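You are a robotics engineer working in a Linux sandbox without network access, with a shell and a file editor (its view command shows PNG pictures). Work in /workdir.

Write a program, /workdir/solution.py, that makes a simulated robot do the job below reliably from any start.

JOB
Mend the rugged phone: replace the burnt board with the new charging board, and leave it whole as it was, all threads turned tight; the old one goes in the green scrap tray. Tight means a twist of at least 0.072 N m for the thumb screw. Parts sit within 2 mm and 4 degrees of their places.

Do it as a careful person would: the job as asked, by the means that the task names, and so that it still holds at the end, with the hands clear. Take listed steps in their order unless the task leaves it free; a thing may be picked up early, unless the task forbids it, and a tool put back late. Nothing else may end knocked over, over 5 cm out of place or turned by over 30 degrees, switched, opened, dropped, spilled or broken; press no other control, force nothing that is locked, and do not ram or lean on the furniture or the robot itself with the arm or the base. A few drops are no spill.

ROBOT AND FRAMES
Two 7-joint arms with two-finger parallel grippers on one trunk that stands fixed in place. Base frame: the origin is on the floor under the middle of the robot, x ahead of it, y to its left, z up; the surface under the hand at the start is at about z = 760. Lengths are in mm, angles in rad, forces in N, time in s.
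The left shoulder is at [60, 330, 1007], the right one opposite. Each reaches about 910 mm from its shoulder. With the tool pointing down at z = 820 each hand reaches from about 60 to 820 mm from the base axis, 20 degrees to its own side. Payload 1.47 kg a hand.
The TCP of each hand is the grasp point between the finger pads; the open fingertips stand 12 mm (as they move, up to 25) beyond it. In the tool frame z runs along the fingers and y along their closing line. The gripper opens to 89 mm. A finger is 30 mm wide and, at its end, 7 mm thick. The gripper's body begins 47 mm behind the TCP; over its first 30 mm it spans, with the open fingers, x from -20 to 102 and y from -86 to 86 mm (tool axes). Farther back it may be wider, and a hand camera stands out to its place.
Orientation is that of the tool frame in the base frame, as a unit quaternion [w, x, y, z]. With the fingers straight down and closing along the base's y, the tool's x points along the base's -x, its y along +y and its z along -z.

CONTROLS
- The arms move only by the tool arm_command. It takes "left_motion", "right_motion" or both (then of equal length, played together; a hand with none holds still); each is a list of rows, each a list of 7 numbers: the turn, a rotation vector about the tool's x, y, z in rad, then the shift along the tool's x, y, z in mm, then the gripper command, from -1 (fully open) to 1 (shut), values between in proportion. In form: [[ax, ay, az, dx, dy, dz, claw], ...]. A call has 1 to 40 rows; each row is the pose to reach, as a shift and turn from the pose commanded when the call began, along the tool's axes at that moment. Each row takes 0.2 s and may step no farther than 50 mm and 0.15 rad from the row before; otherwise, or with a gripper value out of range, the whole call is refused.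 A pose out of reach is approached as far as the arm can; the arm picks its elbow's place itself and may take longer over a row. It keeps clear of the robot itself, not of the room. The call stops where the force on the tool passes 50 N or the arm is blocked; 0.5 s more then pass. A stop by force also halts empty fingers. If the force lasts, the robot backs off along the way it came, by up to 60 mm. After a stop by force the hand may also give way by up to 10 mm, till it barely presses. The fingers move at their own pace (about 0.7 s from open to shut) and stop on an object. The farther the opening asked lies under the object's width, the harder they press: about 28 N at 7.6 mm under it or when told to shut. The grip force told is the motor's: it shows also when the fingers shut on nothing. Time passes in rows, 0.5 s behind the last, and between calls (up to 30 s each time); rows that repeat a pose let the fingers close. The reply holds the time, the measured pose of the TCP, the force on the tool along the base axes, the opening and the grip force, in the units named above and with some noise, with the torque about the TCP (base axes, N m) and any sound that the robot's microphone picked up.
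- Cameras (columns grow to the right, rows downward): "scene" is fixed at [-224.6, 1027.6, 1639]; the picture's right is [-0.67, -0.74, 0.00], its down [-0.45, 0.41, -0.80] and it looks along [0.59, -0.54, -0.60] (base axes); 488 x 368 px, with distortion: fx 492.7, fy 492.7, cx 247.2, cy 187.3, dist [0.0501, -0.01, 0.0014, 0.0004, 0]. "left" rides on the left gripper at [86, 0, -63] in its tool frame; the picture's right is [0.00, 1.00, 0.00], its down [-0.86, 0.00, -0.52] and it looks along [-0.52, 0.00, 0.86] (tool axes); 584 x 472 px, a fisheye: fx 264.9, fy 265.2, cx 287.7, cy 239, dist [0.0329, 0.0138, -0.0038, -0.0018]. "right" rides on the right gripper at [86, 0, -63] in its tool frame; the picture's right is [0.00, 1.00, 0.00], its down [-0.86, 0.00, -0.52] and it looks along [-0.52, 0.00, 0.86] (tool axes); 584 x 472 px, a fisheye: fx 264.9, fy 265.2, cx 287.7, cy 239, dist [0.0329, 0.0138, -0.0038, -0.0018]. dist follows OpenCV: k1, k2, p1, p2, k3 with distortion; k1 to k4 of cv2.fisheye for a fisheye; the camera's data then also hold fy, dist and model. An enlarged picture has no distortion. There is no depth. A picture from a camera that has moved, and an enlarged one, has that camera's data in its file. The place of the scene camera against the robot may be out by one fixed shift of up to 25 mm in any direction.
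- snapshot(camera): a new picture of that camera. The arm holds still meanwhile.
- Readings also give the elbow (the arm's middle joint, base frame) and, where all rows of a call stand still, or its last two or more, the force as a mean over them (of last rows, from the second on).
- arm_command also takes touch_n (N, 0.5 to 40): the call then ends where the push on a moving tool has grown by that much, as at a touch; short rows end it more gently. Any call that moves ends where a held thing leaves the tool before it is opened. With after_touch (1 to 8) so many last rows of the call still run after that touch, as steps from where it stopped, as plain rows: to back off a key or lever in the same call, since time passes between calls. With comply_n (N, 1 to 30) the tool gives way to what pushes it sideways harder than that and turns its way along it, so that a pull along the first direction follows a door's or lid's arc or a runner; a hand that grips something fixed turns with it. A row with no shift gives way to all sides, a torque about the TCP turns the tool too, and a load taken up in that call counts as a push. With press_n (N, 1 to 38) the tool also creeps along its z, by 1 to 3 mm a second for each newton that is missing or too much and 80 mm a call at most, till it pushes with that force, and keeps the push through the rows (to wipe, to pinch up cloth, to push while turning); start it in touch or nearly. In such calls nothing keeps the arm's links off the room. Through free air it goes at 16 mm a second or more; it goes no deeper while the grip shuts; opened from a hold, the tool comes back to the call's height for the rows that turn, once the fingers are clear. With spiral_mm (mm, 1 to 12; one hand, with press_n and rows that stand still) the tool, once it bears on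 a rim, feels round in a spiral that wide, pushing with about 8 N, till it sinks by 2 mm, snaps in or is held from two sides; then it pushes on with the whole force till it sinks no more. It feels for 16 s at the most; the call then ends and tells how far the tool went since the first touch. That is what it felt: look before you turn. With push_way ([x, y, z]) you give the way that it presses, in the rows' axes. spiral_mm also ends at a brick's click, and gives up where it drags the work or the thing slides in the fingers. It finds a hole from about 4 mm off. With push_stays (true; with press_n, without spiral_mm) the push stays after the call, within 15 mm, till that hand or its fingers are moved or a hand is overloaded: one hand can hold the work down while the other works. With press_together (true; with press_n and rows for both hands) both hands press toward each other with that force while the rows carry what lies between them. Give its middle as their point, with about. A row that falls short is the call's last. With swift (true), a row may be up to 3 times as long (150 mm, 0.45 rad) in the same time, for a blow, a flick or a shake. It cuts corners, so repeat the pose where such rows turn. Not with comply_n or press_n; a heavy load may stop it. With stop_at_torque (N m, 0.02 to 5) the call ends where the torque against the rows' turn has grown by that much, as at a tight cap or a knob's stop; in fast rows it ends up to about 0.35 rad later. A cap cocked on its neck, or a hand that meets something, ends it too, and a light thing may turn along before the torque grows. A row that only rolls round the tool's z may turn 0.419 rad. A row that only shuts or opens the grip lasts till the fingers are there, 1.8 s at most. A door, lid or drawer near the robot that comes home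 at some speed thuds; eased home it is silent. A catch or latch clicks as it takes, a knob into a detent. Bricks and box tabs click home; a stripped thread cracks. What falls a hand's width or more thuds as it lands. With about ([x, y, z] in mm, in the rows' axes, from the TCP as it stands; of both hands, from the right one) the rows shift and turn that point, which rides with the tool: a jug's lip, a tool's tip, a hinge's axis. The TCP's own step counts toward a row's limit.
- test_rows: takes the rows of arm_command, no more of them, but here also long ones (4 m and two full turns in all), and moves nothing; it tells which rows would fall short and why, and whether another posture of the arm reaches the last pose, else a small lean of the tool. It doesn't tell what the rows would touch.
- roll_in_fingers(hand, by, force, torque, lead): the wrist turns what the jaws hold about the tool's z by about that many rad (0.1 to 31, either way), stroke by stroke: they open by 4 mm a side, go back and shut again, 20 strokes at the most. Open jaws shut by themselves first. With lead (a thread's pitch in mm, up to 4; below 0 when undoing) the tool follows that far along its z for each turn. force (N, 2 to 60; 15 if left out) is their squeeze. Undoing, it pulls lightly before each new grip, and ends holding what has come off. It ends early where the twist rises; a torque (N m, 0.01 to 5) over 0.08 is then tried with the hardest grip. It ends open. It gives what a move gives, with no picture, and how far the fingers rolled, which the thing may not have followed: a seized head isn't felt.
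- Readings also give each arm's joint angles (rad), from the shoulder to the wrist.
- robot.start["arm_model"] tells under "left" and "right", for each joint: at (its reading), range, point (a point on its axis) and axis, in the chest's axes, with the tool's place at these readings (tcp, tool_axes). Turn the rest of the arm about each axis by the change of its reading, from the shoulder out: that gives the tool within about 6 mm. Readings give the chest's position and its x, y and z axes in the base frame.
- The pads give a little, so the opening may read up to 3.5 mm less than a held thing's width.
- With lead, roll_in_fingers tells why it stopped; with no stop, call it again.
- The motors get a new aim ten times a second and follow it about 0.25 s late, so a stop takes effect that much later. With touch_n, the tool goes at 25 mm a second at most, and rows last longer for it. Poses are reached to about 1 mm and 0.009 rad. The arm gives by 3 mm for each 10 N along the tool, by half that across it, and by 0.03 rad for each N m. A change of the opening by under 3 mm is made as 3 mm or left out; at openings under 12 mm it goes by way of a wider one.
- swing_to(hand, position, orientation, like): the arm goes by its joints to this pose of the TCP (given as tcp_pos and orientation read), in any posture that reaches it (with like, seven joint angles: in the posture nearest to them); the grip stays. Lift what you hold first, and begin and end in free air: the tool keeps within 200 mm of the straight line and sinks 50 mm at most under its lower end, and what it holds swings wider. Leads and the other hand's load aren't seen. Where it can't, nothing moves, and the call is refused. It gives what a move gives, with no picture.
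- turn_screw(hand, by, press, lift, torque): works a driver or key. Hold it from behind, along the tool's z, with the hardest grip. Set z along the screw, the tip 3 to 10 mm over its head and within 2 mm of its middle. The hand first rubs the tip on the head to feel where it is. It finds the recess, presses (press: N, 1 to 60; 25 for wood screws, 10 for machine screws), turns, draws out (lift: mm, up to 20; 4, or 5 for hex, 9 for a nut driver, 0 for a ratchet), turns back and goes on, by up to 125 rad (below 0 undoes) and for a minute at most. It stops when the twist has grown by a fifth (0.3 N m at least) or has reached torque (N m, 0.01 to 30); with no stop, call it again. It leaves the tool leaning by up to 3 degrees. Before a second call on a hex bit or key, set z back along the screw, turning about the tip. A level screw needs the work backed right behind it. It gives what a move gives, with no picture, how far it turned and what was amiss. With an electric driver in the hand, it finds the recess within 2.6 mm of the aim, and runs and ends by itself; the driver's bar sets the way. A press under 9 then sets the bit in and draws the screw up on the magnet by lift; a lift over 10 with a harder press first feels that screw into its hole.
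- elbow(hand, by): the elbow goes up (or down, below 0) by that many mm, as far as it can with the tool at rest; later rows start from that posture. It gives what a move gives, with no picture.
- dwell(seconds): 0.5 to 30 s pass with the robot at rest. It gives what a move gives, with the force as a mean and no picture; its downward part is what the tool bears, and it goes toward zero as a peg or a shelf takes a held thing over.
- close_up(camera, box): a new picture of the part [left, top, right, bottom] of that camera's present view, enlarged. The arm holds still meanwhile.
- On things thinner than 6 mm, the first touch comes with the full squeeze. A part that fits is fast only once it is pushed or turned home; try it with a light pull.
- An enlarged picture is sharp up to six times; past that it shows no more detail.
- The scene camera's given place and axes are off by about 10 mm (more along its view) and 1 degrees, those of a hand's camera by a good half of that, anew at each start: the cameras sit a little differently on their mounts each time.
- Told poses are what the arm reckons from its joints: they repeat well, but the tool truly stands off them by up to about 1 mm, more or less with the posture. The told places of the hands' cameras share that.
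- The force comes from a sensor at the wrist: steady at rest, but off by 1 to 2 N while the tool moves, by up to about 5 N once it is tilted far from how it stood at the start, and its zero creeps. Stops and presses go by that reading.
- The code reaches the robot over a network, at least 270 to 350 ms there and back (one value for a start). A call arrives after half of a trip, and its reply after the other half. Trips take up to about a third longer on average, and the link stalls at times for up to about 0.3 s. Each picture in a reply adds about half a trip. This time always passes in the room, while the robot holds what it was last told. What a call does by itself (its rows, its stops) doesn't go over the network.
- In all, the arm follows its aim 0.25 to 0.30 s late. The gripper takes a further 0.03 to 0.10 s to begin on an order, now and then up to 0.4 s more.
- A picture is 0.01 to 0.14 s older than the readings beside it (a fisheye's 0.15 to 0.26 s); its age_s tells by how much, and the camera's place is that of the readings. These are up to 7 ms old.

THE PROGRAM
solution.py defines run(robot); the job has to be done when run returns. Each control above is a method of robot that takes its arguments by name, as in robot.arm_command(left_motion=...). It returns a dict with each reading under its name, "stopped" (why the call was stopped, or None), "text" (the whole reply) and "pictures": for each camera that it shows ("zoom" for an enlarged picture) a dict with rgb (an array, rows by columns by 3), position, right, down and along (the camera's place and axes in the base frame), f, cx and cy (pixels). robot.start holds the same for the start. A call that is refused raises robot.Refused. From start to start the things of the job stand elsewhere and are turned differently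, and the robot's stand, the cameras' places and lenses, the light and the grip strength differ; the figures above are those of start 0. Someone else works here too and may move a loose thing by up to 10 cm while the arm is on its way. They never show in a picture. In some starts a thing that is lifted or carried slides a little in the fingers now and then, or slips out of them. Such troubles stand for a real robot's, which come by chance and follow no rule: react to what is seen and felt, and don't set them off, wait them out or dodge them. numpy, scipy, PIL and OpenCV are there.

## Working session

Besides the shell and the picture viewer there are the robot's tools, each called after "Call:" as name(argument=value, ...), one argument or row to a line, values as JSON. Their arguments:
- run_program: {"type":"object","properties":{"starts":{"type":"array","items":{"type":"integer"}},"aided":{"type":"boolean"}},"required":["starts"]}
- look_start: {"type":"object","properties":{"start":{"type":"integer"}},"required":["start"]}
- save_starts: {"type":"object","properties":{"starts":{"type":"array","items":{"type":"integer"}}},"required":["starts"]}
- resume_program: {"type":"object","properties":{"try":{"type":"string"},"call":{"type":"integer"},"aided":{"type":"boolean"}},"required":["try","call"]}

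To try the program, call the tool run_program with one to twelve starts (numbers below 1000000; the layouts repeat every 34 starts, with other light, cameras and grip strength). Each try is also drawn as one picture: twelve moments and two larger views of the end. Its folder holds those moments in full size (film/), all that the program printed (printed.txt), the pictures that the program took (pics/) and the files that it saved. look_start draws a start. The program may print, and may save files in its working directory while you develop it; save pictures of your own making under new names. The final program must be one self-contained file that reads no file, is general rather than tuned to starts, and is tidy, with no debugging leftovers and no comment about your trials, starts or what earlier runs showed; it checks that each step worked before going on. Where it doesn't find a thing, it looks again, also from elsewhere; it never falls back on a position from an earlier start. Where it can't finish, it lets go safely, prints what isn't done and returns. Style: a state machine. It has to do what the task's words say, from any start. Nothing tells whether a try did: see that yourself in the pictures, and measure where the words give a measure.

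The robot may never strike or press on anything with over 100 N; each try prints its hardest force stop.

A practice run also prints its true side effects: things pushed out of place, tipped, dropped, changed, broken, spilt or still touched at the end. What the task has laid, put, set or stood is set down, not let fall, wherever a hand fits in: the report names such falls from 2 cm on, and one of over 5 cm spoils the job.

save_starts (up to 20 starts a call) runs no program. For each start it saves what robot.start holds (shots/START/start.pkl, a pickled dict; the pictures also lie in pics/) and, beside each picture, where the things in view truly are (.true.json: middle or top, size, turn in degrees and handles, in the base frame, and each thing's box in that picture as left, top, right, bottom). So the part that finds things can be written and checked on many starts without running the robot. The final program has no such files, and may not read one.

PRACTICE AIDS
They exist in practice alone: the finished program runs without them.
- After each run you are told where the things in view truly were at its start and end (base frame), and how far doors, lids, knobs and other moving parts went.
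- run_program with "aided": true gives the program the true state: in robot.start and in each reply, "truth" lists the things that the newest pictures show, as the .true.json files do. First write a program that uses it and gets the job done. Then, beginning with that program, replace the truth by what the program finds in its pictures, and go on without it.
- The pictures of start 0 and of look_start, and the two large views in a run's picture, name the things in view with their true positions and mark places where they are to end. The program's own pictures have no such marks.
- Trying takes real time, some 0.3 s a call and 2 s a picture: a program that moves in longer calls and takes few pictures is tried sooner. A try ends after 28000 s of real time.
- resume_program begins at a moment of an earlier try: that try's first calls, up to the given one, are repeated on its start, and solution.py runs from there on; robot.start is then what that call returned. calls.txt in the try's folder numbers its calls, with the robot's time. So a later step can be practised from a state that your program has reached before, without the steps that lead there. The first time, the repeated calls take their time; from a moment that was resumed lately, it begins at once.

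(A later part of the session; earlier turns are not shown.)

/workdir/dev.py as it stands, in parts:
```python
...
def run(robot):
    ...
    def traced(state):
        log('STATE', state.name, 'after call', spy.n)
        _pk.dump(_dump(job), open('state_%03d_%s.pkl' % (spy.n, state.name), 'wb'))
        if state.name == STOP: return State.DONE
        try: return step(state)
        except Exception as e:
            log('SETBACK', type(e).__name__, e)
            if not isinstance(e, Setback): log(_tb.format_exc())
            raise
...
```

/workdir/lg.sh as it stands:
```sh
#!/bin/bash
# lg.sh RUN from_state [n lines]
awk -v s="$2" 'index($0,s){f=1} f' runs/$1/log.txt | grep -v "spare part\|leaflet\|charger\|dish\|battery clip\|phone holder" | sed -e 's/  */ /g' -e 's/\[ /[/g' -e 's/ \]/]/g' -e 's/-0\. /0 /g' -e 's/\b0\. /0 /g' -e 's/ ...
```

```bash
cd /workdir; grep "STATE\|SETBACK" runs/016_start0/log.txt | tr '\n' ';' | sed 's/after call//g; s/STATE//g'; echo; ./lg.sh 016_start0 "STATE BOARD_IN" 175 170 | grep -v "JOINTS\|close_up\|TRUE thumb\|TRUE rugged"
```

```text
 SURVEY  0; CALIBRATE  12; FETCH_BOARD  20; UNSCREW  35; SHELL_OFF  89;SETBACK Setback there is no level footing for the back shell; SHELL_OFF  101; BATTERY_OUT  120; SPEAKER_OUT  133;SETBACK Setback there is no level footing for the speaker; SPEAKER_OUT  145; SCRAP_BOARD  164; BOARD_IN  183; SPEAKER_IN  211; BATTERY_IN  229; SHELL_ON  254; TIGHTEN  269;
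STATE BOARD_IN after call 183
 #184 t411 r 17r[0.32 -0.25 -1.82 26.64 241.22 -11.48 -0.26] -> [551.3, -19.5, 863.2] F[-0.3, 0.4, 0.6] Mz 0.000 w55.9/0 j7 -1.35 
 fit [542.95 -1.91 795.] yaw -64.24 tilt 0.00 0.97
 #187 t415 r 7r[-0.08 0.34 0.44 77.32 146.26 23.61 -0.26] -> [650.2, 113.9, 841.7] F[-0.7, 0.6, 1.0] Mz 0.010 w55.9/0 j7 -1.04 
 fit [649.56 110.26 765.86] yaw -88.77 tilt 1.44 0.99
 fit [649.56 110.26 765.86] yaw -88.77 tilt 1.44 1.00
 fit [649.56 110.31 766.] yaw -88.88 tilt 0.00 0.92
 #189 t417 r 1r[0.01 0 -0.02 -5.44 -0.51 15.43 -0.26] -> [649.2, 113.3, 822.5] F[-0.6, 0.3, 0.0] Mz 0.010 w55.9/0 j7 -1.07 
 #190 t419 r 4r[0 0 0 -10.55 0.05 28.97 -0.26] T6 -> [649.4, 113.1, 792.4] F[-0.5, 0.4, 0.4] Mz 0.010 w55.9/0 j7 -1.08 
 #191 t421 r 4r[0 0 0 -1.71 0 4.7 -0.26] T4 -> [649.6, 113.0, 787.3] F[-0.5, 0.4, 0.3] Mz 0.010 w55.9/0 j7 -1.08 
 #192 t422 r 1r[0 0 0 0 0 0 0.19] -> [649.5, 112.9, 787.4] F[-0.6, 0.4, 0.3] Mz 0.010 w48.1/28 j7 -1.08 
 #193 t424 r 5r[0 0 0 4.11 0 -11.27 0.19] -> [649.3, 113.1, 799.1] F[-0.5, 0.4, 0.0] Mz 0.000 w48.1/28 j7 -1.08 
 TRUE charging board [649.0, 110.0, 775.0] -89.0 0
 #194 t427 r 9r[0.15 0 -0.4 -141.14 -86.52 -84.53 0.19] -> [565.5, -50.1, 830.5] F[-0.6, 0.4, 0.0] Mz 0.020 w48.1/28 j7 -1.70 
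 TRUE charging board [567.0, -53.0, 806.0] -64.0 0
 fit [567.51 -52.26 809.35] yaw -64.21 tilt 0.77 0.84
 fit [567.56 -52.42 809.1] yaw -64.44 tilt 0.26 0.83
 #196 t429 r 1r[0 -0.01 0 0.44 -0.72 0.16 0.19] -> [566.0, -49.8, 830.6] F[-0.5, 0.6, 0.0] Mz 0.030 w48.1/28 j7 -1.69 
 TRUE charging board [567.0, -53.0, 806.0] -64.0 1
 #197 t434 r 22r[0 0 0 -8.59 0.15 24.58 0.19] T5 -> [566.0, -49.5, 810.3] F[-0.9, 0.4, 0.6] Mz 0.020 w48.1/28 j7 -1.70 stopped in row 21 : TOUCH
 TRUE charging board [567.0, -53.0, 786.0] -64.0 1
 #198 t435 r 2r[0 0 0 0.99 -0.02 -2.83 0.19] -> [565.8, -49.8, 813.5] F[-0.5, 0.5, 0.1] Mz 0.020 w48.1/28 j7 -1.70 
 TRUE charging board [567.0, -53.0, 789.0] -64.0 1
 fit [567.57 -52.21 792.38] yaw -64.05 tilt 0.84 0.91
 fit [568.34 -53.25 791.45] yaw -62.42 tilt 5.20 0.62
 fit [567.58 -52.2 792.39] yaw -64.34 tilt 0.16 0.86
 #200 t437 r 1r[0 0 0 -0.07 0.12 -0.02 0.19] -> [565.8, -49.8, 813.4] F[-0.5, 0.4, 0.2] Mz 0.020 w48.1/28 j7 -1.70 
 #201 t439 r 8r[0 0 0 -2.95 0.05 8.44 0.19] T5 -> [565.5, -49.6, 810.1] F[-0.9, 0.5, 0.6] Mz 0.020 w48.1/28 j7 -1.70 stopped in row 7 : TOUCH
 TRUE charging board [567.0, -53.0, 786.0] -64.0 1
 #202 t441 r 2r[0 0 0 0.99 -0.02 -2.83 0.19] -> [565.5, -50.1, 813.1] F[-0.6, 0.4, -0.1] Mz 0.010 w48.1/28 j7 -1.70 
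 TRUE charging board [567.0, -53.0, 789.0] -64.0 1
 #203 t442 r 1r[0 0 0 -0.54 -0.02 -0.19 0.19] -> [565.4, -50.1, 813.0] F[-0.6, 0.6, 0.0] Mz 0.020 w48.1/27 j7 -1.70 
 #204 t445 r 8r[0 0 0 -2.86 0.05 8.19 0.19] T5 -> [565.6, -49.5, 808.0] F[-0.5, 0.9, 0.9] Mz 0.030 w48.1/28 j7 -1.70 stopped in row 8 : TOUCH
 TRUE charging board [567.0, -53.0, 784.0] -64.0 1
 #205 t446 r 1r[0 0 0 0 0 0 -0.26] -> [565.6, -50.8, 808.1] F[-0.6, 0.5, 0.1] Mz 0.030 w55.9/0 j7 -1.70 
 TRUE charging board [567.0, -53.0, 784.0] -64.0 0
 #206 t448 r 4r[0 0 0 17.16 -0.24 -49.09 -0.26] -> [566.1, -50.0, 860.5] F[-0.5, 0.5, 0.2] Mz 0.020 w55.9/0 j7 -1.68 
 #207 t449 r 3r[0 -0.34 0 32.64 0.57 8.34 -0.26] -> [551.6, -19.4, 863.6] F[-0.6, 0.5, 0.2] Mz 0.000 w55.9/0 j7 -1.32 
 fit [542.94 -2.05 794.99] yaw -64.24 tilt 0.00 1.00
 #210 t453 r 3r[0 0.35 0 -32.94 -0.03 2.78 -0.26] -> [565.9, -47.8, 860.7] F[-0.6, 0.3, 0.1] Mz 0.010 w55.9/0 j7 -1.69 
 fit [567.79 -52.37 786.73] yaw -63.94 tilt 0.86 0.92
 fit [567.79 -52.37 786.73] yaw -63.94 tilt 0.86 0.92
 fit [567.79 -52.35 786.79] yaw -64.17 tilt 0.00 0.92
STATE SPEAKER_IN after call 211
 #212 t457 r 9r[-0.26 -0.13 0.91 -327.32 42.53 -95.88 -0.44] -> [751.5, -336.2, 838.2] F[-0.4, 0.5, -0.1] Mz 0.000 w64.0/0 j7 -1.19 
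 fit [753.68 -333.99 768.74] yaw -118.47 tilt 10.88 1.00
 fit [756.45 -335.57 768.58] yaw -118.44 tilt 10.76 0.89
 fit [753.65 -334.02 768.76] yaw -118.47 tilt 12.03 1.00
 #214 t459 r 1r[0 0 0 -3.6 -0.08 15.67 -0.44] -> [752.4, -337.3, 822.4] F[-0.4, 0.2, 0.1] Mz -0.010 w64.0/0 j7 -1.19 
 #215 t461 r 4r[0 0 0 -6.5 -0.09 30.39 -0.44] T6 -> [752.5, -337.1, 790.6] F[-0.4, 0.2, 0.2] Mz 0.000 w64.0/0 j7 -1.20 
 #216 t463 r 4r[0 0 0 -1.04 0 4.89 -0.44] T4 -> [752.6, -337.4, 786.5] F[-0.3, 0.3, 0.2] Mz 0.000 w64.0/0 j7 -1.20 
 #217 t465 r 1r[0 0 0 0 0 0 0.05] -> [752.7, -337.4, 786.1] F[-0.1, 0.1, 0.6] Mz 0.000 w54.0/28 j7 -1.20 
 TRUE speaker box [758.0, -327.0, 764.0] -119.0 11
 #218 t467 r 5r[0 0 0 2.49 0.01 -11.74 0.05] -> [752.4, -337.0, 797.9] F[-0.4, 0.2, -0.1] Mz -0.010 w54.0/28 j7 -1.20 
 TRUE speaker box [758.0, -327.0, 776.0] -119.0 11
 #219 t470 r 15r[0.1 -0.19 -0.94 173.79 -298.41 -36.83 0.05] -> [566.7, -53.1, 869.8] F[-0.4, -0.1, 0.3] Mz 0.010 w54.0/28 j7 -1.39 
 TRUE speaker box [564.0, -47.0, 846.0] -65.0 1
 TRUE speaker box [564.0, -46.0, 846.0] -65.0 1
 fit [567.68 -52.97 852.6] yaw -64.66 tilt 1.07 1.00
 fit [567.93 -53.52 852.14] yaw -64.73 tilt 0.29 1.00
 #221 t473 r 2r[0 0 0 0.66 -0.83 0 0.05] -> [565.9, -51.6, 870.0] F[-0.2, 0.3, 0.3] Mz 0.000 w54.0/28 j7 -1.40 
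 TRUE speaker box [563.0, -46.0, 846.0] -64.0 1
 #222 t482 r 40r[0 0 0 0.1 -0.11 62.69 0.05] T5 -> [566.6, -51.5, 810.9] F[-0.3, 0.5, 1.1] Mz 0.000 w54.0/28 j7 -1.38 stopped in row 40 : TOUCH
 TRUE speaker box [563.0, -45.0, 787.0] -64.0 1
 #223 t483 r 1r[0 0 0 0 0 0 -0.44] -> [565.8, -52.2, 810.8] F[-0.4, 0.3, 0.3] Mz 0.000 w64.0/0 j7 -1.38 
 TRUE speaker box [563.0, -45.0, 787.0] -64.0 0
 #224 t485 r 4r[0 0 0 -0.09 0.09 -52. -0.44] -> [566.2, -51.9, 863.2] F[-0.1, 0.3, 0.2] Mz 0.000 w64.0/0 j7 -1.40 
 #225 t487 r 1r[0 0 0.01 35.06 1.17 -0.11 -0.44] -> [552.5, -21.7, 863.6] F[-0.3, 0.3, 0.3] Mz 0.000 w64.0/0 j7 -1.34 
 fit [542.92 -2.17 794.99] yaw -64.23 tilt 0.00 1.00
 #228 t489 r 1r[0 0 0 -35.69 -0.02 0.62 -0.44] -> [567.2, -51.8, 862.7] F[-0.5, 1.1, 0.4] Mz 0.000 w64.0/0 j7 -1.41 
 fit [567.49 -51.61 792.96] yaw -64.10 tilt 0.09 1.00
 fit [564.63 -53.02 792.93] yaw -64.07 tilt 0.14 0.87
 fit [567.5 -51.65 792.89] yaw -64.12 tilt 0.00 1.00
STATE BATTERY_IN after call 229
 #230 t493 r 5r[0 0 0.45 -138.06 -23.76 25.8 -0.44] -> [605.7, -186.3, 836.3] F[-0.4, 0.3, 0.5] Mz 0.000 w64.0/0 j7 -1.24 
 fit [605.4 -189.36 768.53] yaw -89.94 tilt 0.17 1.00
 fit [605.4 -189.36 768.53] yaw -89.94 tilt 0.17 1.00
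 fit [605.42 -189.06 768.99] yaw -89.98 tilt 0.00 1.00
 #232 t494 r 1r[0 0 0 0.82 -0.51 15.94 -0.44] -> [605.7, -185.5, 820.9] F[-0.2, 0.2, 0.5] Mz 0.000 w64.0/0 j7 -1.23 
 #233 t497 r 4r[0 0 0 -0.09 -0.06 31.04 -0.44] T6 -> [605.4, -185.6, 789.4] F[-0.2, 0.3, 0.7] Mz 0.000 w64.0/0 j7 -1.22 
 #234 t498 r 4r[0 0 0 0 0 5. -0.44] T4 -> [605.3, -185.4, 783.9] F[-0.2, 0.2, 0.6] Mz 0.000 w64.0/0 j7 -1.22 
 #235 t500 r 1r[0 0 0 0 0 0 0.05] -> [605.3, -185.4, 784.3] F[-0.1, 0.2, 1.0] Mz 0.000 w54.0/28 j7 -1.22 
 #236 t502 r 5r[0 0 0 0 0.01 -12. 0.05] -> [605.5, -185.0, 796.6] F[-0.4, 0.4, -0.5] Mz 0.000 w54.0/28 j7 -1.22 
 TRUE thick battery [605.0, -188.0, 777.0] -90.0 0
 #237 t504 r 9r[0 0 -0.45 183.19 -61.96 -30.88 0.05] -> [543.5, -3.2, 827.4] F[-0.3, 0.0, -0.3] Mz 0.000 w54.0/28 j7 -1.28 
 TRUE thick battery [544.0, -6.0, 808.0] -64.0 0
 TRUE thick battery [544.0, -5.0, 808.0] -64.0 0
 fit [544.54 -5.3 812.15] yaw -64.47 tilt 0.18 1.00
 fit [544.58 -5.34 812.09] yaw -64.48 tilt 0.36 0.91
 #239 t506 r 2r[0 0 0 -1.08 -0.13 0 0.05] -> [543.8, -3.4, 827.3] F[-0.6, 0.4, -0.2] Mz 0.000 w54.0/28 j7 -1.28 
 TRUE thick battery [545.0, -6.0, 808.0] -64.0 0
 #240 t510 r 20r[0 0 0 -0.02 0.02 23.03 0.05] T5 -> [544.1, -2.9, 817.0] F[-0.6, 0.2, 1.1] Mz -0.010 w54.0/28 j7 -1.27 stopped in row 14 : TOUCH
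 TRUE speaker box [564.0, -45.0, 787.0] -64.0 0
 TRUE thick battery [545.0, -5.0, 797.0] -64.0 0
 #241 t511 r 2r[0 0 0 0 0 -3. 0.05] -> [543.9, -3.4, 819.3] F[-0.5, 0.3, -0.1] Mz 0.000 w54.0/28 j7 -1.27 
 TRUE thick battery [545.0, -6.0, 800.0] -64.0 0
 fit [545.89 -6.29 804.18] yaw -64.51 tilt 0.39 1.00
 fit [545.9 -6.3 804.] yaw -64.56 tilt 0.16 0.79
 #243 t514 r 2r[0 0.01 0 0.86 -0.56 0 0.05] -> [543.4, -3.1, 819.9] F[-0.4, 0.2, -0.2] Mz 0.000 w54.0/28 j7 -1.28 
 TRUE thick battery [544.0, -5.0, 800.0] -64.0 1
 #244 t516 r 14r[0 0 0 -0.12 0.04 15.75 0.05] T5 -> [543.7, -2.8, 816.4] F[-0.4, 0.2, -0.4] Mz -0.010 w54.0/27 j7 -1.28 stopped in row 7 : TOUCH
 TRUE speaker box [563.0, -45.0, 787.0] -64.0 0
 TRUE thick battery [544.0, -5.0, 797.0] -64.0 1
 #245 t517 r 2r[0 0 0 0.02 -0.01 -3. 0.05] -> [542.4, -1.9, 819.5] F[-0.4, 0.3, -0.2] Mz 0.000 w54.0/28 j7 -1.28 
 TRUE thick battery [543.0, -4.0, 800.0] -64.0 1
 #246 t518 r 1r[0 0 0 -0.76 -0.12 -0.01 0.05] -> [543.3, -2.8, 819.8] F[-0.4, 0.2, -0.3] Mz 0.000 w54.0/28 j7 -1.28 
 TRUE thick battery [544.0, -5.0, 800.0] -64.0 1
 #247 t522 r 13r[0 0 0 -0.11 0.04 15.34 0.05] T5 -> [542.9, -2.9, 808.2] F[-0.5, 0.3, 0.7] Mz 0.000 w54.0/28 j7 -1.27 stopped in row 13 : TOUCH
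 TRUE speaker box [564.0, -45.0, 787.0] -64.0 0
 TRUE thick battery [544.0, -5.0, 788.0] -64.0 0
 #248 t523 r 1r[0 0 0 0 0 0 -0.44] -> [543.0, -2.9, 808.2] F[-0.4, 0.1, 0.7] Mz 0.000 w64.0/0 j7 -1.28 
 #249 t525 r 4r[0 0 0 0.42 -0.15 -52. -0.44] -> [542.6, -3.7, 860.4] F[-0.6, -0.1, 0.3] Mz 0.000 w64.0/0 j7 -1.30 
 #250 t526 r 1r[0 -0.01 0 -18.82 0.45 -2.91 -0.44] -> [551.2, -18.9, 862.7] F[-0.4, 0.9, 0.8] Mz -0.010 w64.5/0 j7 -1.33 
 fit [542.99 -1.86 794.99] yaw -64.15 tilt 0.00 1.00
 #253 t529 r 1r[0 0 0 18.68 -0.01 2.79 -0.44] -> [543.5, -3.4, 860.0] F[-0.3, 0.0, 0.5] Mz 0.000 w64.5/0 j7 -1.29 
 fit [545.06 -6.1 792.63] yaw -64.02 tilt 0.25 1.00
 fit [545.11 -6.21 792.5] yaw -64.03 tilt 0.00 1.00
STATE SHELL_ON after call 254
 #255 t532 r 6r[0 0 0.45 -205.94 -141.07 6.14 0.32] -> [505.6, -250.4, 853.4] F[-0.5, 0.1, 0.5] Mz 0.010 w30.5/0 j7 -1.37 
 fit [506.44 -250.32 773.96] yaw -89.94 tilt 0.15 0.99
 fit [506.44 -250.32 773.96] yaw -89.94 tilt 0.15 0.99
 fit [506.44 -242.33 773.91] yaw -89.94 tilt 0.18 0.85
 fit [506.45 -258.33 773.95] yaw -89.94 tilt 0.20 0.88
 fit [506.44 -250.29 774.] yaw -89.95 tilt 0.00 0.99
 #257 t534 r 1r[0 0 0 -0.23 0.52 15.9 0.32] -> [506.5, -250.2, 837.9] F[-0.5, 0.3, 0.6] Mz 0.000 w30.5/0 j7 -1.36 
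 #258 t536 r 4r[0 0 0 -0.03 -0.02 30.98 0.32] T6 -> [506.4, -250.1, 806.1] F[-0.3, 0.3, 0.5] Mz 0.000 w30.0/0 j7 -1.34 
 #259 t538 r 4r[0 0 0 0 0 5. 0.32] T4 -> [506.8, -250.2, 801.9] F[-0.3, 0.2, 0.5] Mz 0.010 w30.0/0 j7 -1.34 
 #260 t540 r 1r[0 0 0 0 0 0 0.91] -> [506.8, -250.2, 802.2] F[-0.6, 0.4, 1.1] Mz 0.040 w15.9/28 j7 -1.34 
 TRUE back shell [507.0, -250.0, 773.0] -90.0 0
 #261 t541 r 5r[0 0 0 0.01 0.01 -12. 0.91] -> [506.3, -250.4, 814.1] F[-0.3, 0.3, -0.2] Mz 0.000 w15.9/28 j7 -1.35 
 TRUE back shell [506.0, -251.0, 785.0] -90.0 0
 #262 t545 r 12r[0 0 -0.45 248.48 36.93 -67.84 0.91] -> [543.0, -1.6, 882.0] F[-0.5, 0.3, 0.1] Mz 0.000 w15.9/28 j7 -1.29 
 TRUE back shell [543.0, -2.0, 853.0] -64.0 0
 TRUE back shell [543.0, -2.0, 852.0] -64.0 0
 fit [543.46 -1.86 852.92] yaw -64.46 tilt 0.24 0.99
 fit [543.46 -1.86 852.92] yaw -64.46 tilt 0.24 0.99
 fit [540.03 5.29 852.95] yaw -64.46 tilt 0.21 0.70
 fit [546.89 -9.07 853.03] yaw -64.49 tilt 0.12 0.80
 fit [543.28 -1.41 853.8] yaw -64.37 tilt 0.12 0.88
```

```bash
cd /workdir && ./lg.sh 016_start0 "#264 " 75 210 | grep -v "JOINTS\|close_up\|TRUE rugged\|TEXT\|fit" | head -48; echo; grep -B9 "no level footing for the speaker" runs/016_start0/log.txt | grep -v "fit\|JOINTS" | cut -c1-170
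```

```text
 #264 t547 r 1r[0 0 0 -0.21 -0.32 0 0.91] -> [543.1, -1.8, 881.6] F[-0.3, 0.2, 0.0] Mz 0.000 w15.9/28 j7 -1.29 
 #265 t556 r 40r[0 0 0 -0.15 -0.15 62.38 0.91] T5 -> [542.5, -2.1, 823.3] F[-0.9, 0.1, 0.8] Mz 0.050 w15.9/28 j7 -1.26 stopped in row 40 : TOUCH
 TRUE back shell [543.0, -2.0, 794.0] -64.0 0
 TRUE thumb screw [509.0, 67.0, 800.0] 88.0 0
 TRUE thumb screw [576.0, -71.0, 800.0] 93.0 0
 #266 t557 r 1r[0 0 0 0 0 0 0.32] -> [542.5, -2.1, 823.3] F[-0.2, 0.1, 0.5] Mz 0.000 w30.0/0 j7 -1.26 
 #267 t559 r 4r[0 0 0 0.11 0.12 -52. 0.32] -> [542.8, -2.1, 875.4] F[-0.4, 0.1, 0.5] Mz 0.000 w30.0/0 j7 -1.29 
 #268 t560 r 1r[0 0 0 0.08 0.32 0.33 0.32] -> [542.8, -2.1, 875.0] F[-0.4, 0.2, 0.5] Mz 0.000 w30.0/0 j7 -1.29 
STATE TIGHTEN after call 269
 #270 t562 r 1r[0 0 0 -0.26 0.11 0 0.32] -> [542.8, -2.1, 875.1] F[-0.4, 0.1, 0.6] Mz 0.010 w30.0/0 j7 -1.29 
 #272 t564 r 2r[0 0 0 76.95 0.14 26.96 0.48] -> [509.1, 67.2, 847.2] F[-0.5, 0.0, 0.6] Mz 0.000 w22.7/0 j7 -1.13 
 #273 t566 r 6r[0 0 0 -0.03 0.13 21.86 0.48] T4 -> [510.4, 66.9, 825.5] F[-0.2, 0.2, 0.7] Mz 0.000 w22.7/0 j7 -1.13 
 #274 t569 r 5r[0 0 -1.59 0 0 0 0.48] -> [510.6, 66.7, 826.0] F[0.0, 0.0, 0.5] Mz 0.010 w22.7/0 j7 -2.58 
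 #275 t574 r 14r[0 0 5.3 0 0 0.59 0.89] {'stop_at_torque': 0.05} -> [508.9, 68.7, 825.3] F[-3.4, 2.1, 0.5] Mz 0.010 w14.3/26 j7 2.29 
 TRUE back shell [542.0, -2.0, 794.0] -64.0 0
 TRUE thumb screw [509.0, 67.0, 800.0] 144.0 0
 TRUE thumb screw [575.0, -72.0, 800.0] 93.0 0
 #276 t578 r 14r[0 0 -5.01 0 0 0 0.48] -> [510.2, 67.1, 825.4] F[-0.5, 0.1, 0.3] Mz 0.000 w23.2/0 j7 -2.31 
 TRUE charging board [566.0, -53.0, 784.0] -64.0 0
 #277 t583 r 14r[0 0 5.03 0 0 0.56 0.89] {'stop_at_torque': 0.05} -> [509.2, 69.0, 825.0] F[-2.4, 1.6, 0.5] Mz 0.020 w14.3/24 j7 2.31 
 TRUE thumb screw [509.0, 67.0, 799.0] -144.0 0
 #278 t587 r 14r[0 0 -5.03 0 0 0 0.48] -> [510.7, 67.2, 824.9] F[-0.1, 0.2, 0.6] Mz 0.000 w22.7/0 j7 -2.31 
 #279 t592 r 14r[0 0 5.03 0 0 0.56 0.89] {'stop_at_torque': 0.05} -> [508.9, 69.0, 824.0] F[-2.4, 1.9, 0.4] Mz 0.010 w14.3/25 j7 2.31 
 TRUE thumb screw [509.0, 67.0, 799.0] -74.0 0
 #280 t596 r 14r[0 0 -5.03 0 0 0 0.48] -> [511.0, 66.3, 824.0] F[0.2, 0.1, 0.6] Mz 0.000 w22.7/0 j7 -2.32 
 TRUE thumb screw [509.0, 67.0, 799.0] -73.0 0
 #281 t600 r 14r[0 0 5.04 0 0 0.56 0.89] {'stop_at_torque': 0.05} -> [508.9, 68.7, 823.3] F[-2.5, 2.1, 0.6] Mz 0.000 w14.3/25 j7 2.31 
 TRUE charging board [566.0, -53.0, 784.0] -65.0 0
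 TRUE thumb screw [509.0, 67.0, 798.0] -2.0 0
 #282 t604 r 14r[0 0 -5.03 0 0 0 0.48] -> [510.4, 67.4, 823.9] F[-0.2, 0.2, 0.7] Mz 0.000 w23.2/0 j7 -2.31 
 #283 t609 r 14r[0 0 5.03 0 0 0.56 0.89] {'stop_at_torque': 0.05} -> [509.1, 68.6, 823.0] F[-2.9, 2.2, 0.6] Mz 0.000 w14.0/25 j7 2.31 
 TRUE charging board [566.0, -53.0, 784.0] -64.0 0
 TRUE thumb screw [509.0, 67.0, 798.0] 70.0 0
 #284 t613 r 14r[0 0 -5.03 0 0 0 0.48] -> [510.2, 67.1, 822.8] F[-0.6, 0.4, 0.5] Mz 0.000 w23.2/0 j7 -2.31 
 TRUE thumb screw [509.0, 67.0, 797.0] 70.0 0
 #285 t630 r roll_in_fingers {'hand': 'right', 'by': 16.0, 'torque': 0.1, 'lead': 0.7} -> [508.3, 67.8, 823.0] F[-0.4, 0.3, 0.8] Mz 0.010 w21.9/0 j7 0.81 the twist at the wrist rose to the torque asked for {'fi
 TRUE charging board [567.0, -52.0, 784.0] -64.0 0
 TRUE thick battery [544.0, -4.0, 788.0] -64.0 0
 TRUE thumb screw [508.0, 68.0, 797.0] 177.0 0
 TRUE thumb screw [575.0, -71.0, 800.0] 93.0 0
 #286 t631 r 1r[0 0 0 0 0 0 0.48] -> [508.3, 67.9, 823.0] F[-0.5, 0.3, 0.8] Mz 0.000 w21.9/0 j7 0.81 
 #287 t632 r 2r[0 0 0 -0.05 0.05 -24. 0.48] -> [508.0, 67.5, 847.3] F[-0.4, 0.2, 0.1] Mz 0.000 w21.9/0 j7 0.81 
 #288 t636 r 16r[0 0 -2.09 39.66 67.31 -27.83 0.32] -> [543.7, -2.7, 874.6] F[-0.4, 0.3, 0.8] Mz 0.000 w30.0/0 j7 -1.29 
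 #290 t639 r 2r[0 0 0 -76.33 -0.01 26.9 0.48] -> [577.0, -70.7, 848.0] F[-0.4, 0.2, 0.5] Mz 0.000 w22.7/0 j7 -1.42 
 #291 t641 r 6r[0 0 0 0 -0.1 21.99 0.48] T4 -> [576.7, -69.9, 825.4] F[-0.3, 0.5, 0.7] Mz 0.010 w22.7/0 j7 -1.41 
 #292 t643 r 5r[0 0 -1.32 0 0 0 0.48] -> [576.5, -70.3, 826.1] F[-0.2, 0.3, 0.7] Mz 0.000 w22.7/0 j7 -2.61 
 #293 t648 r 15r[0 0 5.33 0 0 0.59 0.89] {'stop_at_torque': 0.05} -> [576.1, -70.2, 825.6] F[-2.1, 0.9, 0.5] Mz -0.010 w14.3/25 j7 2.29 
 TRUE thumb screw [575.0, -71.0, 800.0] 147.0 0

  #143 t338 r 5r[-0.   -0.    0.01 -9.63 -0.65 37.34  0.05] {'touch_n': 4} -> [699.2, 21.0, 793.5] F[-0.4, 0.1, 0.2] Mz 0.000 w54.0/28 j7 -0.55  
      TRUE speaker box [705.0, 32.0, 772.0] -119.0 13
  #144 t340 r 11r[ 0.    0.    0.   -3.32  0.06 15.65  0.05] {'touch_n': 3} -> [699.7, 21.7, 791.5] F[-0.6, 0.0, 1.2] Mz -0.010 w54.0/28 j7 -0.55 stopped in row 4 (right 
      TRUE speaker box [706.0, 33.0, 770.0] -119.0 13
  #145 t341 r 3r[  0.     0.     0.     8.31  -0.15 -39.13   0.05]  -> [699.1, 21.8, 830.8] F[-0.6, 0.0, -0.1] Mz -0.010 w54.0/28 j7 -0.55  
      TRUE speaker box [705.0, 33.0, 809.0] -119.0 13
SETBACK Setback there is no level footing for the speaker
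```

```bash
cd /workdir && ./lg.sh 016_start2 "STATE UNSCREW" 150 150 | grep -v "close_up\|TRUE rugged\|TEXT\|fit" | awk 'NR<8 || (NR>24 && NR<85)'
```

```text
STATE UNSCREW after call 34
 #35 t80 r 12r[0 0 0.35 400.57 303.44 165.38 0.32] -> [623.8, 0.4, 876.1] F[0.0, 0.5, 0.2] Mz 0.010 w30.4/0 j7 -0.43 
 JOINTS [0.103, 0.836, 0.682, 1.248, -0.517, 1.232, -0.431] [300.0, -272.1, 1173.0]
 #37 t82 r 2r[0 0 0 76.42 0.56 30.68 0.48] -> [651.1, 71.0, 847.1] F[0.4, 0.2, 0.4] Mz 0.000 w22.4/0 j7 -0.47 
 #38 t85 r 6r[0 0 0 0.1 -0.22 22.43 0.48] T4 -> [650.0, 72.2, 822.8] F[-0.4, 0.2, -0.3] Mz 0.000 w22.4/0 j7 -0.46 
 #39 t87 r 9r[0 0 3.18 0 0 0 0.48] -> [648.8, 72.7, 822.6] F[-0.3, 0.0, -0.2] Mz 0.000 w22.4/0 j7 2.62 
 #40 t91 r 15r[0 0 -5.34 0 0 -0.59 0.89] -> [649.4, 72.2, 823.6] F[-3.9, -1.3, 0.5] Mz -0.010 w14.5/22 j7 -2.59 
 #51 t131 r 14r[0 0 -5.29 0 0 -0.59 0.89] -> [649.9, 72.1, 825.7] F[-0.8, 0.8, 0.9] Mz 0.000 w13.9/24 j7 -2.58 
 TRUE thumb screw [650.0, 72.0, 800.0] -88.0 0
 #52 t133 r 3r[0 0 0 0 0 0 0.89] -> [649.9, 72.1, 825.7] F[-0.6, 0.3, -0.3] Mz 0.010 w13.9/25 j7 -2.58 
 #53 t137 r 14r[0 0 5.3 0 0 0 0.48] -> [650.6, 71.2, 825.6] F[-0.2, 0.3, -0.6] Mz 0.010 w23.1/0 j7 2.57 
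 #54 t141 r 14r[0 0 -5.29 0 0 -0.59 0.89] -> [650.0, 72.2, 826.7] F[-1.7, 0.3, 0.0] Mz 0.000 w14.5/24 j7 -2.58 
 TRUE thumb screw [650.0, 72.0, 801.0] -144.0 0
 #55 t142 r 3r[0 0 0 0 0 -2. 0.89] -> [650.0, 72.1, 829.0] F[-0.7, 0.3, -0.3] Mz 0.000 w14.5/24 j7 -2.58 
 TRUE thumb screw [650.0, 72.0, 803.0] -144.0 0
 #56 t144 r 3r[0 0 0 0 0 0 0.89] -> [650.0, 72.1, 828.8] F[-0.3, 0.2, -0.2] Mz 0.010 w14.5/24 j7 -2.58 
 #57 t145 r 3r[0 0 0 0 0 2. 0.89] T2 -> [649.8, 72.1, 826.6] F[-0.6, 0.1, -0.2] Mz 0.010 w14.5/25 j7 -2.58 
 TRUE thumb screw [650.0, 72.0, 801.0] -144.0 0
 #58 t146 r 1r[0 0 0 0 0 0 0.48] -> [649.8, 72.1, 826.6] F[-0.5, 0.3, -0.4] Mz 0.010 w23.1/0 j7 -2.58 
 TRUE thumb screw [650.0, 72.0, 800.0] -144.0 0
 #59 t148 r 2r[0 0 0 0.02 0 -24. 0.48] -> [650.0, 72.2, 850.2] F[-0.3, 0.6, -0.1] Mz 0.010 w23.1/0 j7 -2.60 
 #60 t152 r 17r[0 0 2.16 42.39 -64.24 -24.43 0.32] -> [624.1, -0.3, 875.6] F[-0.4, 0.7, -0.2] Mz 0.020 w30.0/0 j7 -0.44 
 #62 t155 r 2r[0 0 0 -77.07 -0.5 30.58 0.48] -> [597.5, -71.4, 844.8] F[-0.5, 0.3, -0.4] Mz 0.000 w23.1/0 j7 -0.49 
 #63 t158 r 6r[0 0 0 -0.2 0.01 22.05 0.48] T4 -> [597.2, -73.3, 822.2] F[-0.1, 0.5, 0.1] Mz 0.010 w23.1/0 j7 -0.47 
 #64 t160 r 9r[0 0 3.2 0 0 0 0.48] -> [597.2, -72.3, 823.2] F[0.3, 0.4, -0.2] Mz 0.010 w23.1/0 j7 2.46 
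 #65 t164 r 14r[0 0 -5.18 0 0 -0.58 0.89] -> [597.2, -72.4, 823.5] F[-0.6, 1.3, -0.3] Mz 0.010 w14.5/24 j7 -2.29 
 TRUE back shell [623.0, 0.0, 794.0] -110.0 0
 TRUE thumb screw [597.0, -72.0, 798.0] -173.0 0
 #66 t168 r 14r[0 0 5.01 0 0 0 0.48] -> [597.6, -72.3, 823.2] F[-0.2, 0.0, -0.7] Mz 0.030 w22.8/0 j7 2.31 
 #67 t172 r 14r[0 0 -5.03 0 0 -0.56 0.89] -> [597.2, -72.6, 824.1] F[-0.4, 1.0, -0.4] Mz 0.020 w14.5/25 j7 -2.31 
 TRUE thumb screw [597.0, -72.0, 798.0] 115.0 0
 #68 t176 r 14r[0 0 5.03 0 0 0 0.48] -> [598.1, -72.8, 824.0] F[-0.2, 0.2, -0.7] Mz 0.000 w22.8/0 j7 2.31 
 #69 t180 r 14r[0 0 -5.03 0 0 -0.56 0.89] -> [597.2, -72.5, 824.8] F[-0.8, 1.4, -0.4] Mz 0.010 w14.5/25 j7 -2.31 
 TRUE thumb screw [597.0, -72.0, 799.0] 43.0 0
 #70 t184 r 14r[0 0 5.03 0 0 0 0.48] -> [597.4, -72.7, 825.0] F[-0.4, 0.6, -0.5] Mz 0.010 w23.1/0 j7 2.30 
 #71 t188 r 14r[0 0 -5.02 0 0 -0.56 0.89] -> [597.0, -72.6, 825.3] F[-1.4, 2.2, -0.6] Mz 0.010 w13.9/24 j7 -2.30 
 TRUE thumb screw [597.0, -72.0, 799.0] -30.0 0
 #72 t192 r 14r[0 0 5.02 0 0 0 0.48] -> [597.9, -73.0, 825.7] F[-0.5, 0.6, -0.1] Mz 0.000 w23.1/0 j7 2.31 
 #73 t193 r 1r[0 0 0 -0.03 0.2 0.49 0.48] -> [597.5, -72.6, 824.5] F[-0.6, 0.4, -0.6] Mz 0.000 w23.1/0 j7 2.31 
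 #74 t196 r 14r[0 0 -5.03 0 0 -0.56 0.89] -> [596.8, -72.3, 825.0] F[-1.2, 2.5, -0.7] Mz -0.010 w14.5/25 j7 -2.31 
 TRUE thumb screw [597.0, -72.0, 800.0] -101.0 0
 #75 t200 r 14r[0 0 5.03 0 0 0 0.48] -> [597.6, -72.7, 825.6] F[-0.8, 0.6, 0.1] Mz 0.000 w23.1/0 j7 2.30 
 #76 t204 r 14r[0 0 -5.02 0 0 -0.56 0.89] -> [597.6, -72.6, 826.2] F[-1.0, 1.1, -0.1] Mz 0.010 w14.5/24 j7 -2.30 
 TRUE thumb screw [598.0, -73.0, 800.0] -173.0 0
 #77 t209 r 14r[0 0 5.02 0 0 0 0.48] -> [596.9, -72.8, 826.5] F[-0.3, 0.9, -0.2] Mz 0.010 w22.8/0 j7 2.31 
 #78 t213 r 14r[0 0 -5.03 0 0 -0.56 0.89] -> [597.0, -72.9, 826.1] F[-0.5, 0.6, -0.2] Mz 0.000 w14.5/24 j7 -2.30 
 TRUE thumb screw [597.0, -73.0, 800.0] 115.0 0
 #79 t214 r 3r[0 0 0 0 0 0 0.89] -> [596.9, -72.6, 826.4] F[-0.6, 0.6, -0.1] Mz 0.000 w14.5/25 j7 -2.29 
 TRUE thumb screw [597.0, -73.0, 801.0] 115.0 0
 #80 t218 r 14r[0 0 5.02 0 0 0 0.48] -> [597.3, -72.1, 827.2] F[-0.6, 0.8, -0.2] Mz 0.010 w22.8/0 j7 2.31 
 TRUE thumb screw [597.0, -73.0, 800.0] 114.0 0
 #81 t219 r 1r[0 0 0 0.02 -0.05 0.53 0.48] -> [597.4, -72.6, 825.9] F[-0.6, 0.8, -0.2] Mz 0.000 w22.8/0 j7 2.30 
 #82 t223 r 14r[0 0 -5.02 0 0 -0.56 0.89] -> [597.7, -72.8, 827.1] F[-0.6, 0.6, -1.0] Mz 0.010 w14.5/26 j7 -2.31 
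 TRUE thumb screw [597.0, -73.0, 801.0] 42.0 0
 #83 t224 r 3r[0 0 0 0 0 -2. 0.89] -> [597.2, -72.9, 828.6] F[-0.5, 0.3, -0.4] Mz 0.000 w14.5/25 j7 -2.31 
 TRUE thumb screw [597.0, -73.0, 803.0] 42.0 0
 #84 t226 r 3r[0 0 0 0 0 0 0.89] -> [597.1, -72.8, 828.4] F[-0.5, 0.7, -0.6] Mz 0.000 w14.5/26 j7 -2.31 
 #85 t228 r 3r[0 0 0 0 0 2. 0.89] T2 -> [597.2, -72.8, 826.2] F[0.1, 0.7, -0.4] Mz 0.010 w14.5/26 j7 -2.30 
 TRUE thumb screw [597.0, -73.0, 801.0] 42.0 0
 #86 t229 r 1r[0 0 0 0 0 0 0.48] -> [597.2, -72.8, 826.2] F[0.0, 0.4, -0.3] Mz 0.010 w23.1/0 j7 -2.30 
 TRUE thumb screw [597.0, -73.0, 800.0] 42.0 0
 #87 t230 r 2r[0 0 0 0 -0.02 -24. 0.48] -> [597.3, -72.7, 850.7] F[-0.1, 0.4, -0.4] Mz 0.000 w23.1/0 j7 -2.32 
STATE SHELL_OFF after call 87
 #88 t234 r 16r[0 0 2. -32.13 70.07 -24.57 0.32] -> [623.7, 0.3, 874.8] F[-0.3, 0.6, -0.7] Mz 0.010 w30.0/0 j7 -0.45 
 #90 t236 r 1r[0 0 0 -0.56 -0.21 15.97 0.32] -> [623.1, -0.1, 859.0] F[-0.7, 0.4, -0.1] Mz 0.010 w30.0/0 j7 -0.44 
 #91 t238 r 4r[0 0 0 -0.07 0.04 31. 0.32] T6 -> [623.1, -0.9, 827.4] F[-0.9, 0.9, -0.6] Mz 0.010 w30.0/0 j7 -0.43 
 #92 t240 r 4r[0 0 0 0 0 5. 0.32] T4 -> [623.3, -0.5, 822.5] F[-0.5, 0.6, -0.5] Mz 0.000 w30.0/0 j7 -0.43 
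```

```bash
cd /workdir && ./lg.sh 016_start2 "#93 " 90 150 | grep -v "close_up\|TRUE rugged\|TEXT\|fit" | head -52; grep -c . runs/016_start2/log.txt; grep -A1 "3r.0 0 0 0 0 -2" <(./lg.sh 016_start2 "#93 " 400 150) | grep "3r" | head
```

```text
 #93 t241 r 1r[0 0 0 0 0 0 0.91] -> [623.4, -0.5, 822.8] F[-0.6, 0.4, -0.3] Mz 0.000 w15.8/28 j7 -0.43 
 #94 t243 r 5r[0 0 0 0 -0.01 -12. 0.91] -> [623.2, -0.9, 835.1] F[-0.4, 0.5, -1.8] Mz 0.000 w15.8/28 j7 -0.42 
 TRUE back shell [623.0, 0.0, 806.0] -110.0 0
 TRUE thumb screw [650.0, 72.0, 809.0] -144.0 0
 TRUE thumb screw [597.0, -73.0, 809.0] 42.0 0
 #95 t245 r 19r[0 0 0 0.02 0.11 75.1 0.91] T4 -> [623.4, -0.4, 822.9] F[-1.1, 0.8, -0.2] Mz 0.000 w15.8/28 j7 -0.42 stopped in row 6 : TOUCH
 TRUE back shell [623.0, 0.0, 794.0] -110.0 0
 TRUE thumb screw [650.0, 73.0, 800.0] -144.0 0
 TRUE thumb screw [598.0, -72.0, 800.0] 42.0 0
 #96 t246 r 1r[0 0 0 0 0 0 0.32] -> [623.4, -0.3, 822.9] F[-0.9, 0.9, -0.4] Mz 0.010 w30.0/0 j7 -0.42 
 #97 t248 r 4r[0 0 0 0.01 -0.09 -52. 0.32] -> [623.2, -0.6, 875.4] F[-0.5, 0.6, -0.3] Mz 0.000 w30.0/0 j7 -0.44 
STATE UNSCREW after call 97
 #98 t249 r 1r[0 0 0 0.15 0.02 -0.12 0.32] -> [622.8, -0.2, 875.0] F[-0.8, 0.7, -0.8] Mz 0.000 w30.0/0 j7 -0.44 
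 #100 t251 r 2r[0 0 0 77.47 0.11 27.05 0.48] -> [650.1, 71.5, 848.5] F[-0.8, 0.9, -0.3] Mz 0.000 w22.8/0 j7 -0.47 
 #101 t253 r 6r[0 0 0 0.12 -0.11 22.07 0.48] T4 -> [649.3, 72.2, 825.6] F[-0.7, 0.9, 0.0] Mz 0.000 w22.8/0 j7 -0.46 
 #102 t255 r 3r[0 0 0 0 0 0 0.48] -> [649.4, 72.1, 825.7] F[-0.8, 1.0, -0.2] Mz 0.000 w22.8/0 j7 -0.46 
 #103 t258 r 9r[0 0 3.18 0 0 0 0.48] -> [649.4, 72.9, 826.4] F[-0.3, 0.7, -0.4] Mz 0.010 w22.8/0 j7 2.60 
 #104 t263 r 14r[0 0 -5.32 0 0 -0.59 0.89] -> [649.6, 72.6, 826.4] F[-0.1, 2.5, -0.8] Mz -0.060 w14.5/24 j7 -2.56 
 TRUE thumb screw [649.0, 73.0, 800.0] -143.0 0
 #105 t264 r 3r[0 0 0 0 0 -2. 0.89] -> [650.0, 72.1, 827.5] F[-0.7, 2.3, -2.4] Mz -0.080 w14.5/25 j7 -2.56 
 TRUE back shell [623.0, 0.0, 795.0] -110.0 0
 TRUE thumb screw [650.0, 72.0, 801.0] -143.0 0
 TRUE thumb screw [597.0, -73.0, 800.0] 42.0 0
 #106 t266 r 3r[0 0 0 0 0 0 0.89] -> [650.0, 72.0, 827.9] F[-1.3, 2.2, -3.1] Mz -0.050 w14.5/25 j7 -2.56 
 TRUE thumb screw [650.0, 72.0, 802.0] -143.0 0
 #107 t267 r 3r[0 0 0 0 0 2. 0.89] T2 -> [650.0, 72.2, 827.1] F[-0.9, 1.8, -1.7] Mz -0.030 w14.5/25 j7 -2.56 stopped in row 3 : TOUCH
 TRUE back shell [623.0, 0.0, 794.0] -110.0 0
 TRUE thumb screw [650.0, 72.0, 801.0] -143.0 0
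 #108 t269 r 1r[0 0 0 0 0 0 0.48] -> [649.0, 72.4, 827.0] F[-0.8, 0.4, -0.3] Mz 0.000 w22.8/0 j7 -2.56 
 TRUE thumb screw [650.0, 72.0, 800.0] -143.0 0
 TRUE thumb screw [598.0, -72.0, 800.0] 42.0 0
 #109 t271 r 2r[0 0 0 -0.02 0.02 -24. 0.48] -> [649.1, 72.1, 850.4] F[-0.5, 0.7, -1.2] Mz 0.000 w22.8/0 j7 -2.57 
SETBACK Setback a screw is still in its thread
STATE UNSCREW after call 109
 #110 t275 r 17r[0 0 2.14 41.21 -64.82 -24.23 0.32] -> [623.6, 0.5, 875.4] F[0.1, 0.8, -0.4] Mz 0.000 w30.0/0 j7 -0.49 
 #112 t277 r 2r[0 0 0 76.8 0.01 27.05 0.48] -> [649.4, 72.5, 848.1] F[-0.3, 0.6, -0.2] Mz 0.010 w22.8/0 j7 -0.50 
 #113 t280 r 6r[0 0 0 -0.01 0.04 22.01 0.48] T4 -> [649.3, 72.6, 826.2] F[-0.7, 1.1, -0.8] Mz 0.020 w22.8/0 j7 -0.49 
 #114 t281 r 3r[0 0 0 0 0 0 0.48] -> [649.2, 72.4, 826.2] F[-0.4, 1.2, -0.7] Mz 0.000 w22.8/0 j7 -0.49 
 #115 t284 r 9r[0 0 3.21 0 0 0 0.48] -> [650.1, 72.3, 825.8] F[-0.5, 0.9, -0.6] Mz 0.000 w22.8/0 j7 2.59 
 #116 t288 r 14r[0 0 -5.31 0 0 -0.59 0.89] -> [649.2, 72.6, 826.4] F[0.4, 1.9, -0.8] Mz -0.110 w14.5/25 j7 -2.54 
 TRUE thumb screw [649.0, 73.0, 800.0] -143.0 0
 #117 t289 r 3r[0 0 0 0 0 -2. 0.89] -> [649.3, 72.5, 827.6] F[-0.7, 0.4, -2.9] Mz -0.040 w14.5/24 j7 -2.54 
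 TRUE back shell [623.0, 0.0, 795.0] -110.0 0
 TRUE thumb screw [649.0, 73.0, 802.0] -143.0 0
 #118 t290 r 3r[0 0 0 0 0 0 0.89] -> [649.4, 72.7, 828.0] F[-0.8, 0.3, -3.0] Mz -0.040 w14.5/25 j7 -2.54 
 TRUE back shell [623.0, 0.0, 795.0] -110.0 1
 TRUE thumb screw [649.0, 73.0, 802.0] -143.0 1
 TRUE thumb screw [598.0, -72.0, 800.0] 42.0 1
 #119 t292 r 3r[0 0 0 0 0 2. 0.89] T2 -> [649.5, 73.0, 826.7] F[0.6, 1.7, -1.2] Mz -0.030 w14.5/24 j7 -2.54 
 TRUE back shell [623.0, 0.0, 794.0] -110.0 0
 TRUE thumb screw [649.0, 73.0, 801.0] -143.0 0
 TRUE thumb screw [598.0, -72.0, 800.0] 42.0 0
376
 #105 t264 r 3r[0 0 0 0 0 -2. 0.89] -> [650.0, 72.1, 827.5] F[-0.7, 2.3, -2.4] Mz -0.080 w14.5/25 j7 -2.56 
 #117 t289 r 3r[0 0 0 0 0 -2. 0.89] -> [649.3, 72.5, 827.6] F[-0.7, 0.4, -2.9] Mz -0.040 w14.5/24 j7 -2.54 
 #129 t313 r 3r[0 0 0 0 0 -2. 0.89] -> [649.7, 72.7, 827.1] F[-0.3, 0.5, -2.1] Mz -0.070 w14.5/25 j7 -2.54 
 #141 t339 r 3r[0 0 0 0 0 -2. 0.89] -> [650.8, 72.5, 828.3] F[1.3, 3.5, -2.1] Mz -0.090 w14.5/26 j7 -2.53 
 #153 t363 r 3r[0 0 0 0 0 -2. 0.89] -> [650.0, 72.3, 827.1] F[-0.5, 1.6, -2.2] Mz -0.100 w14.5/25 j7 -2.52 
```

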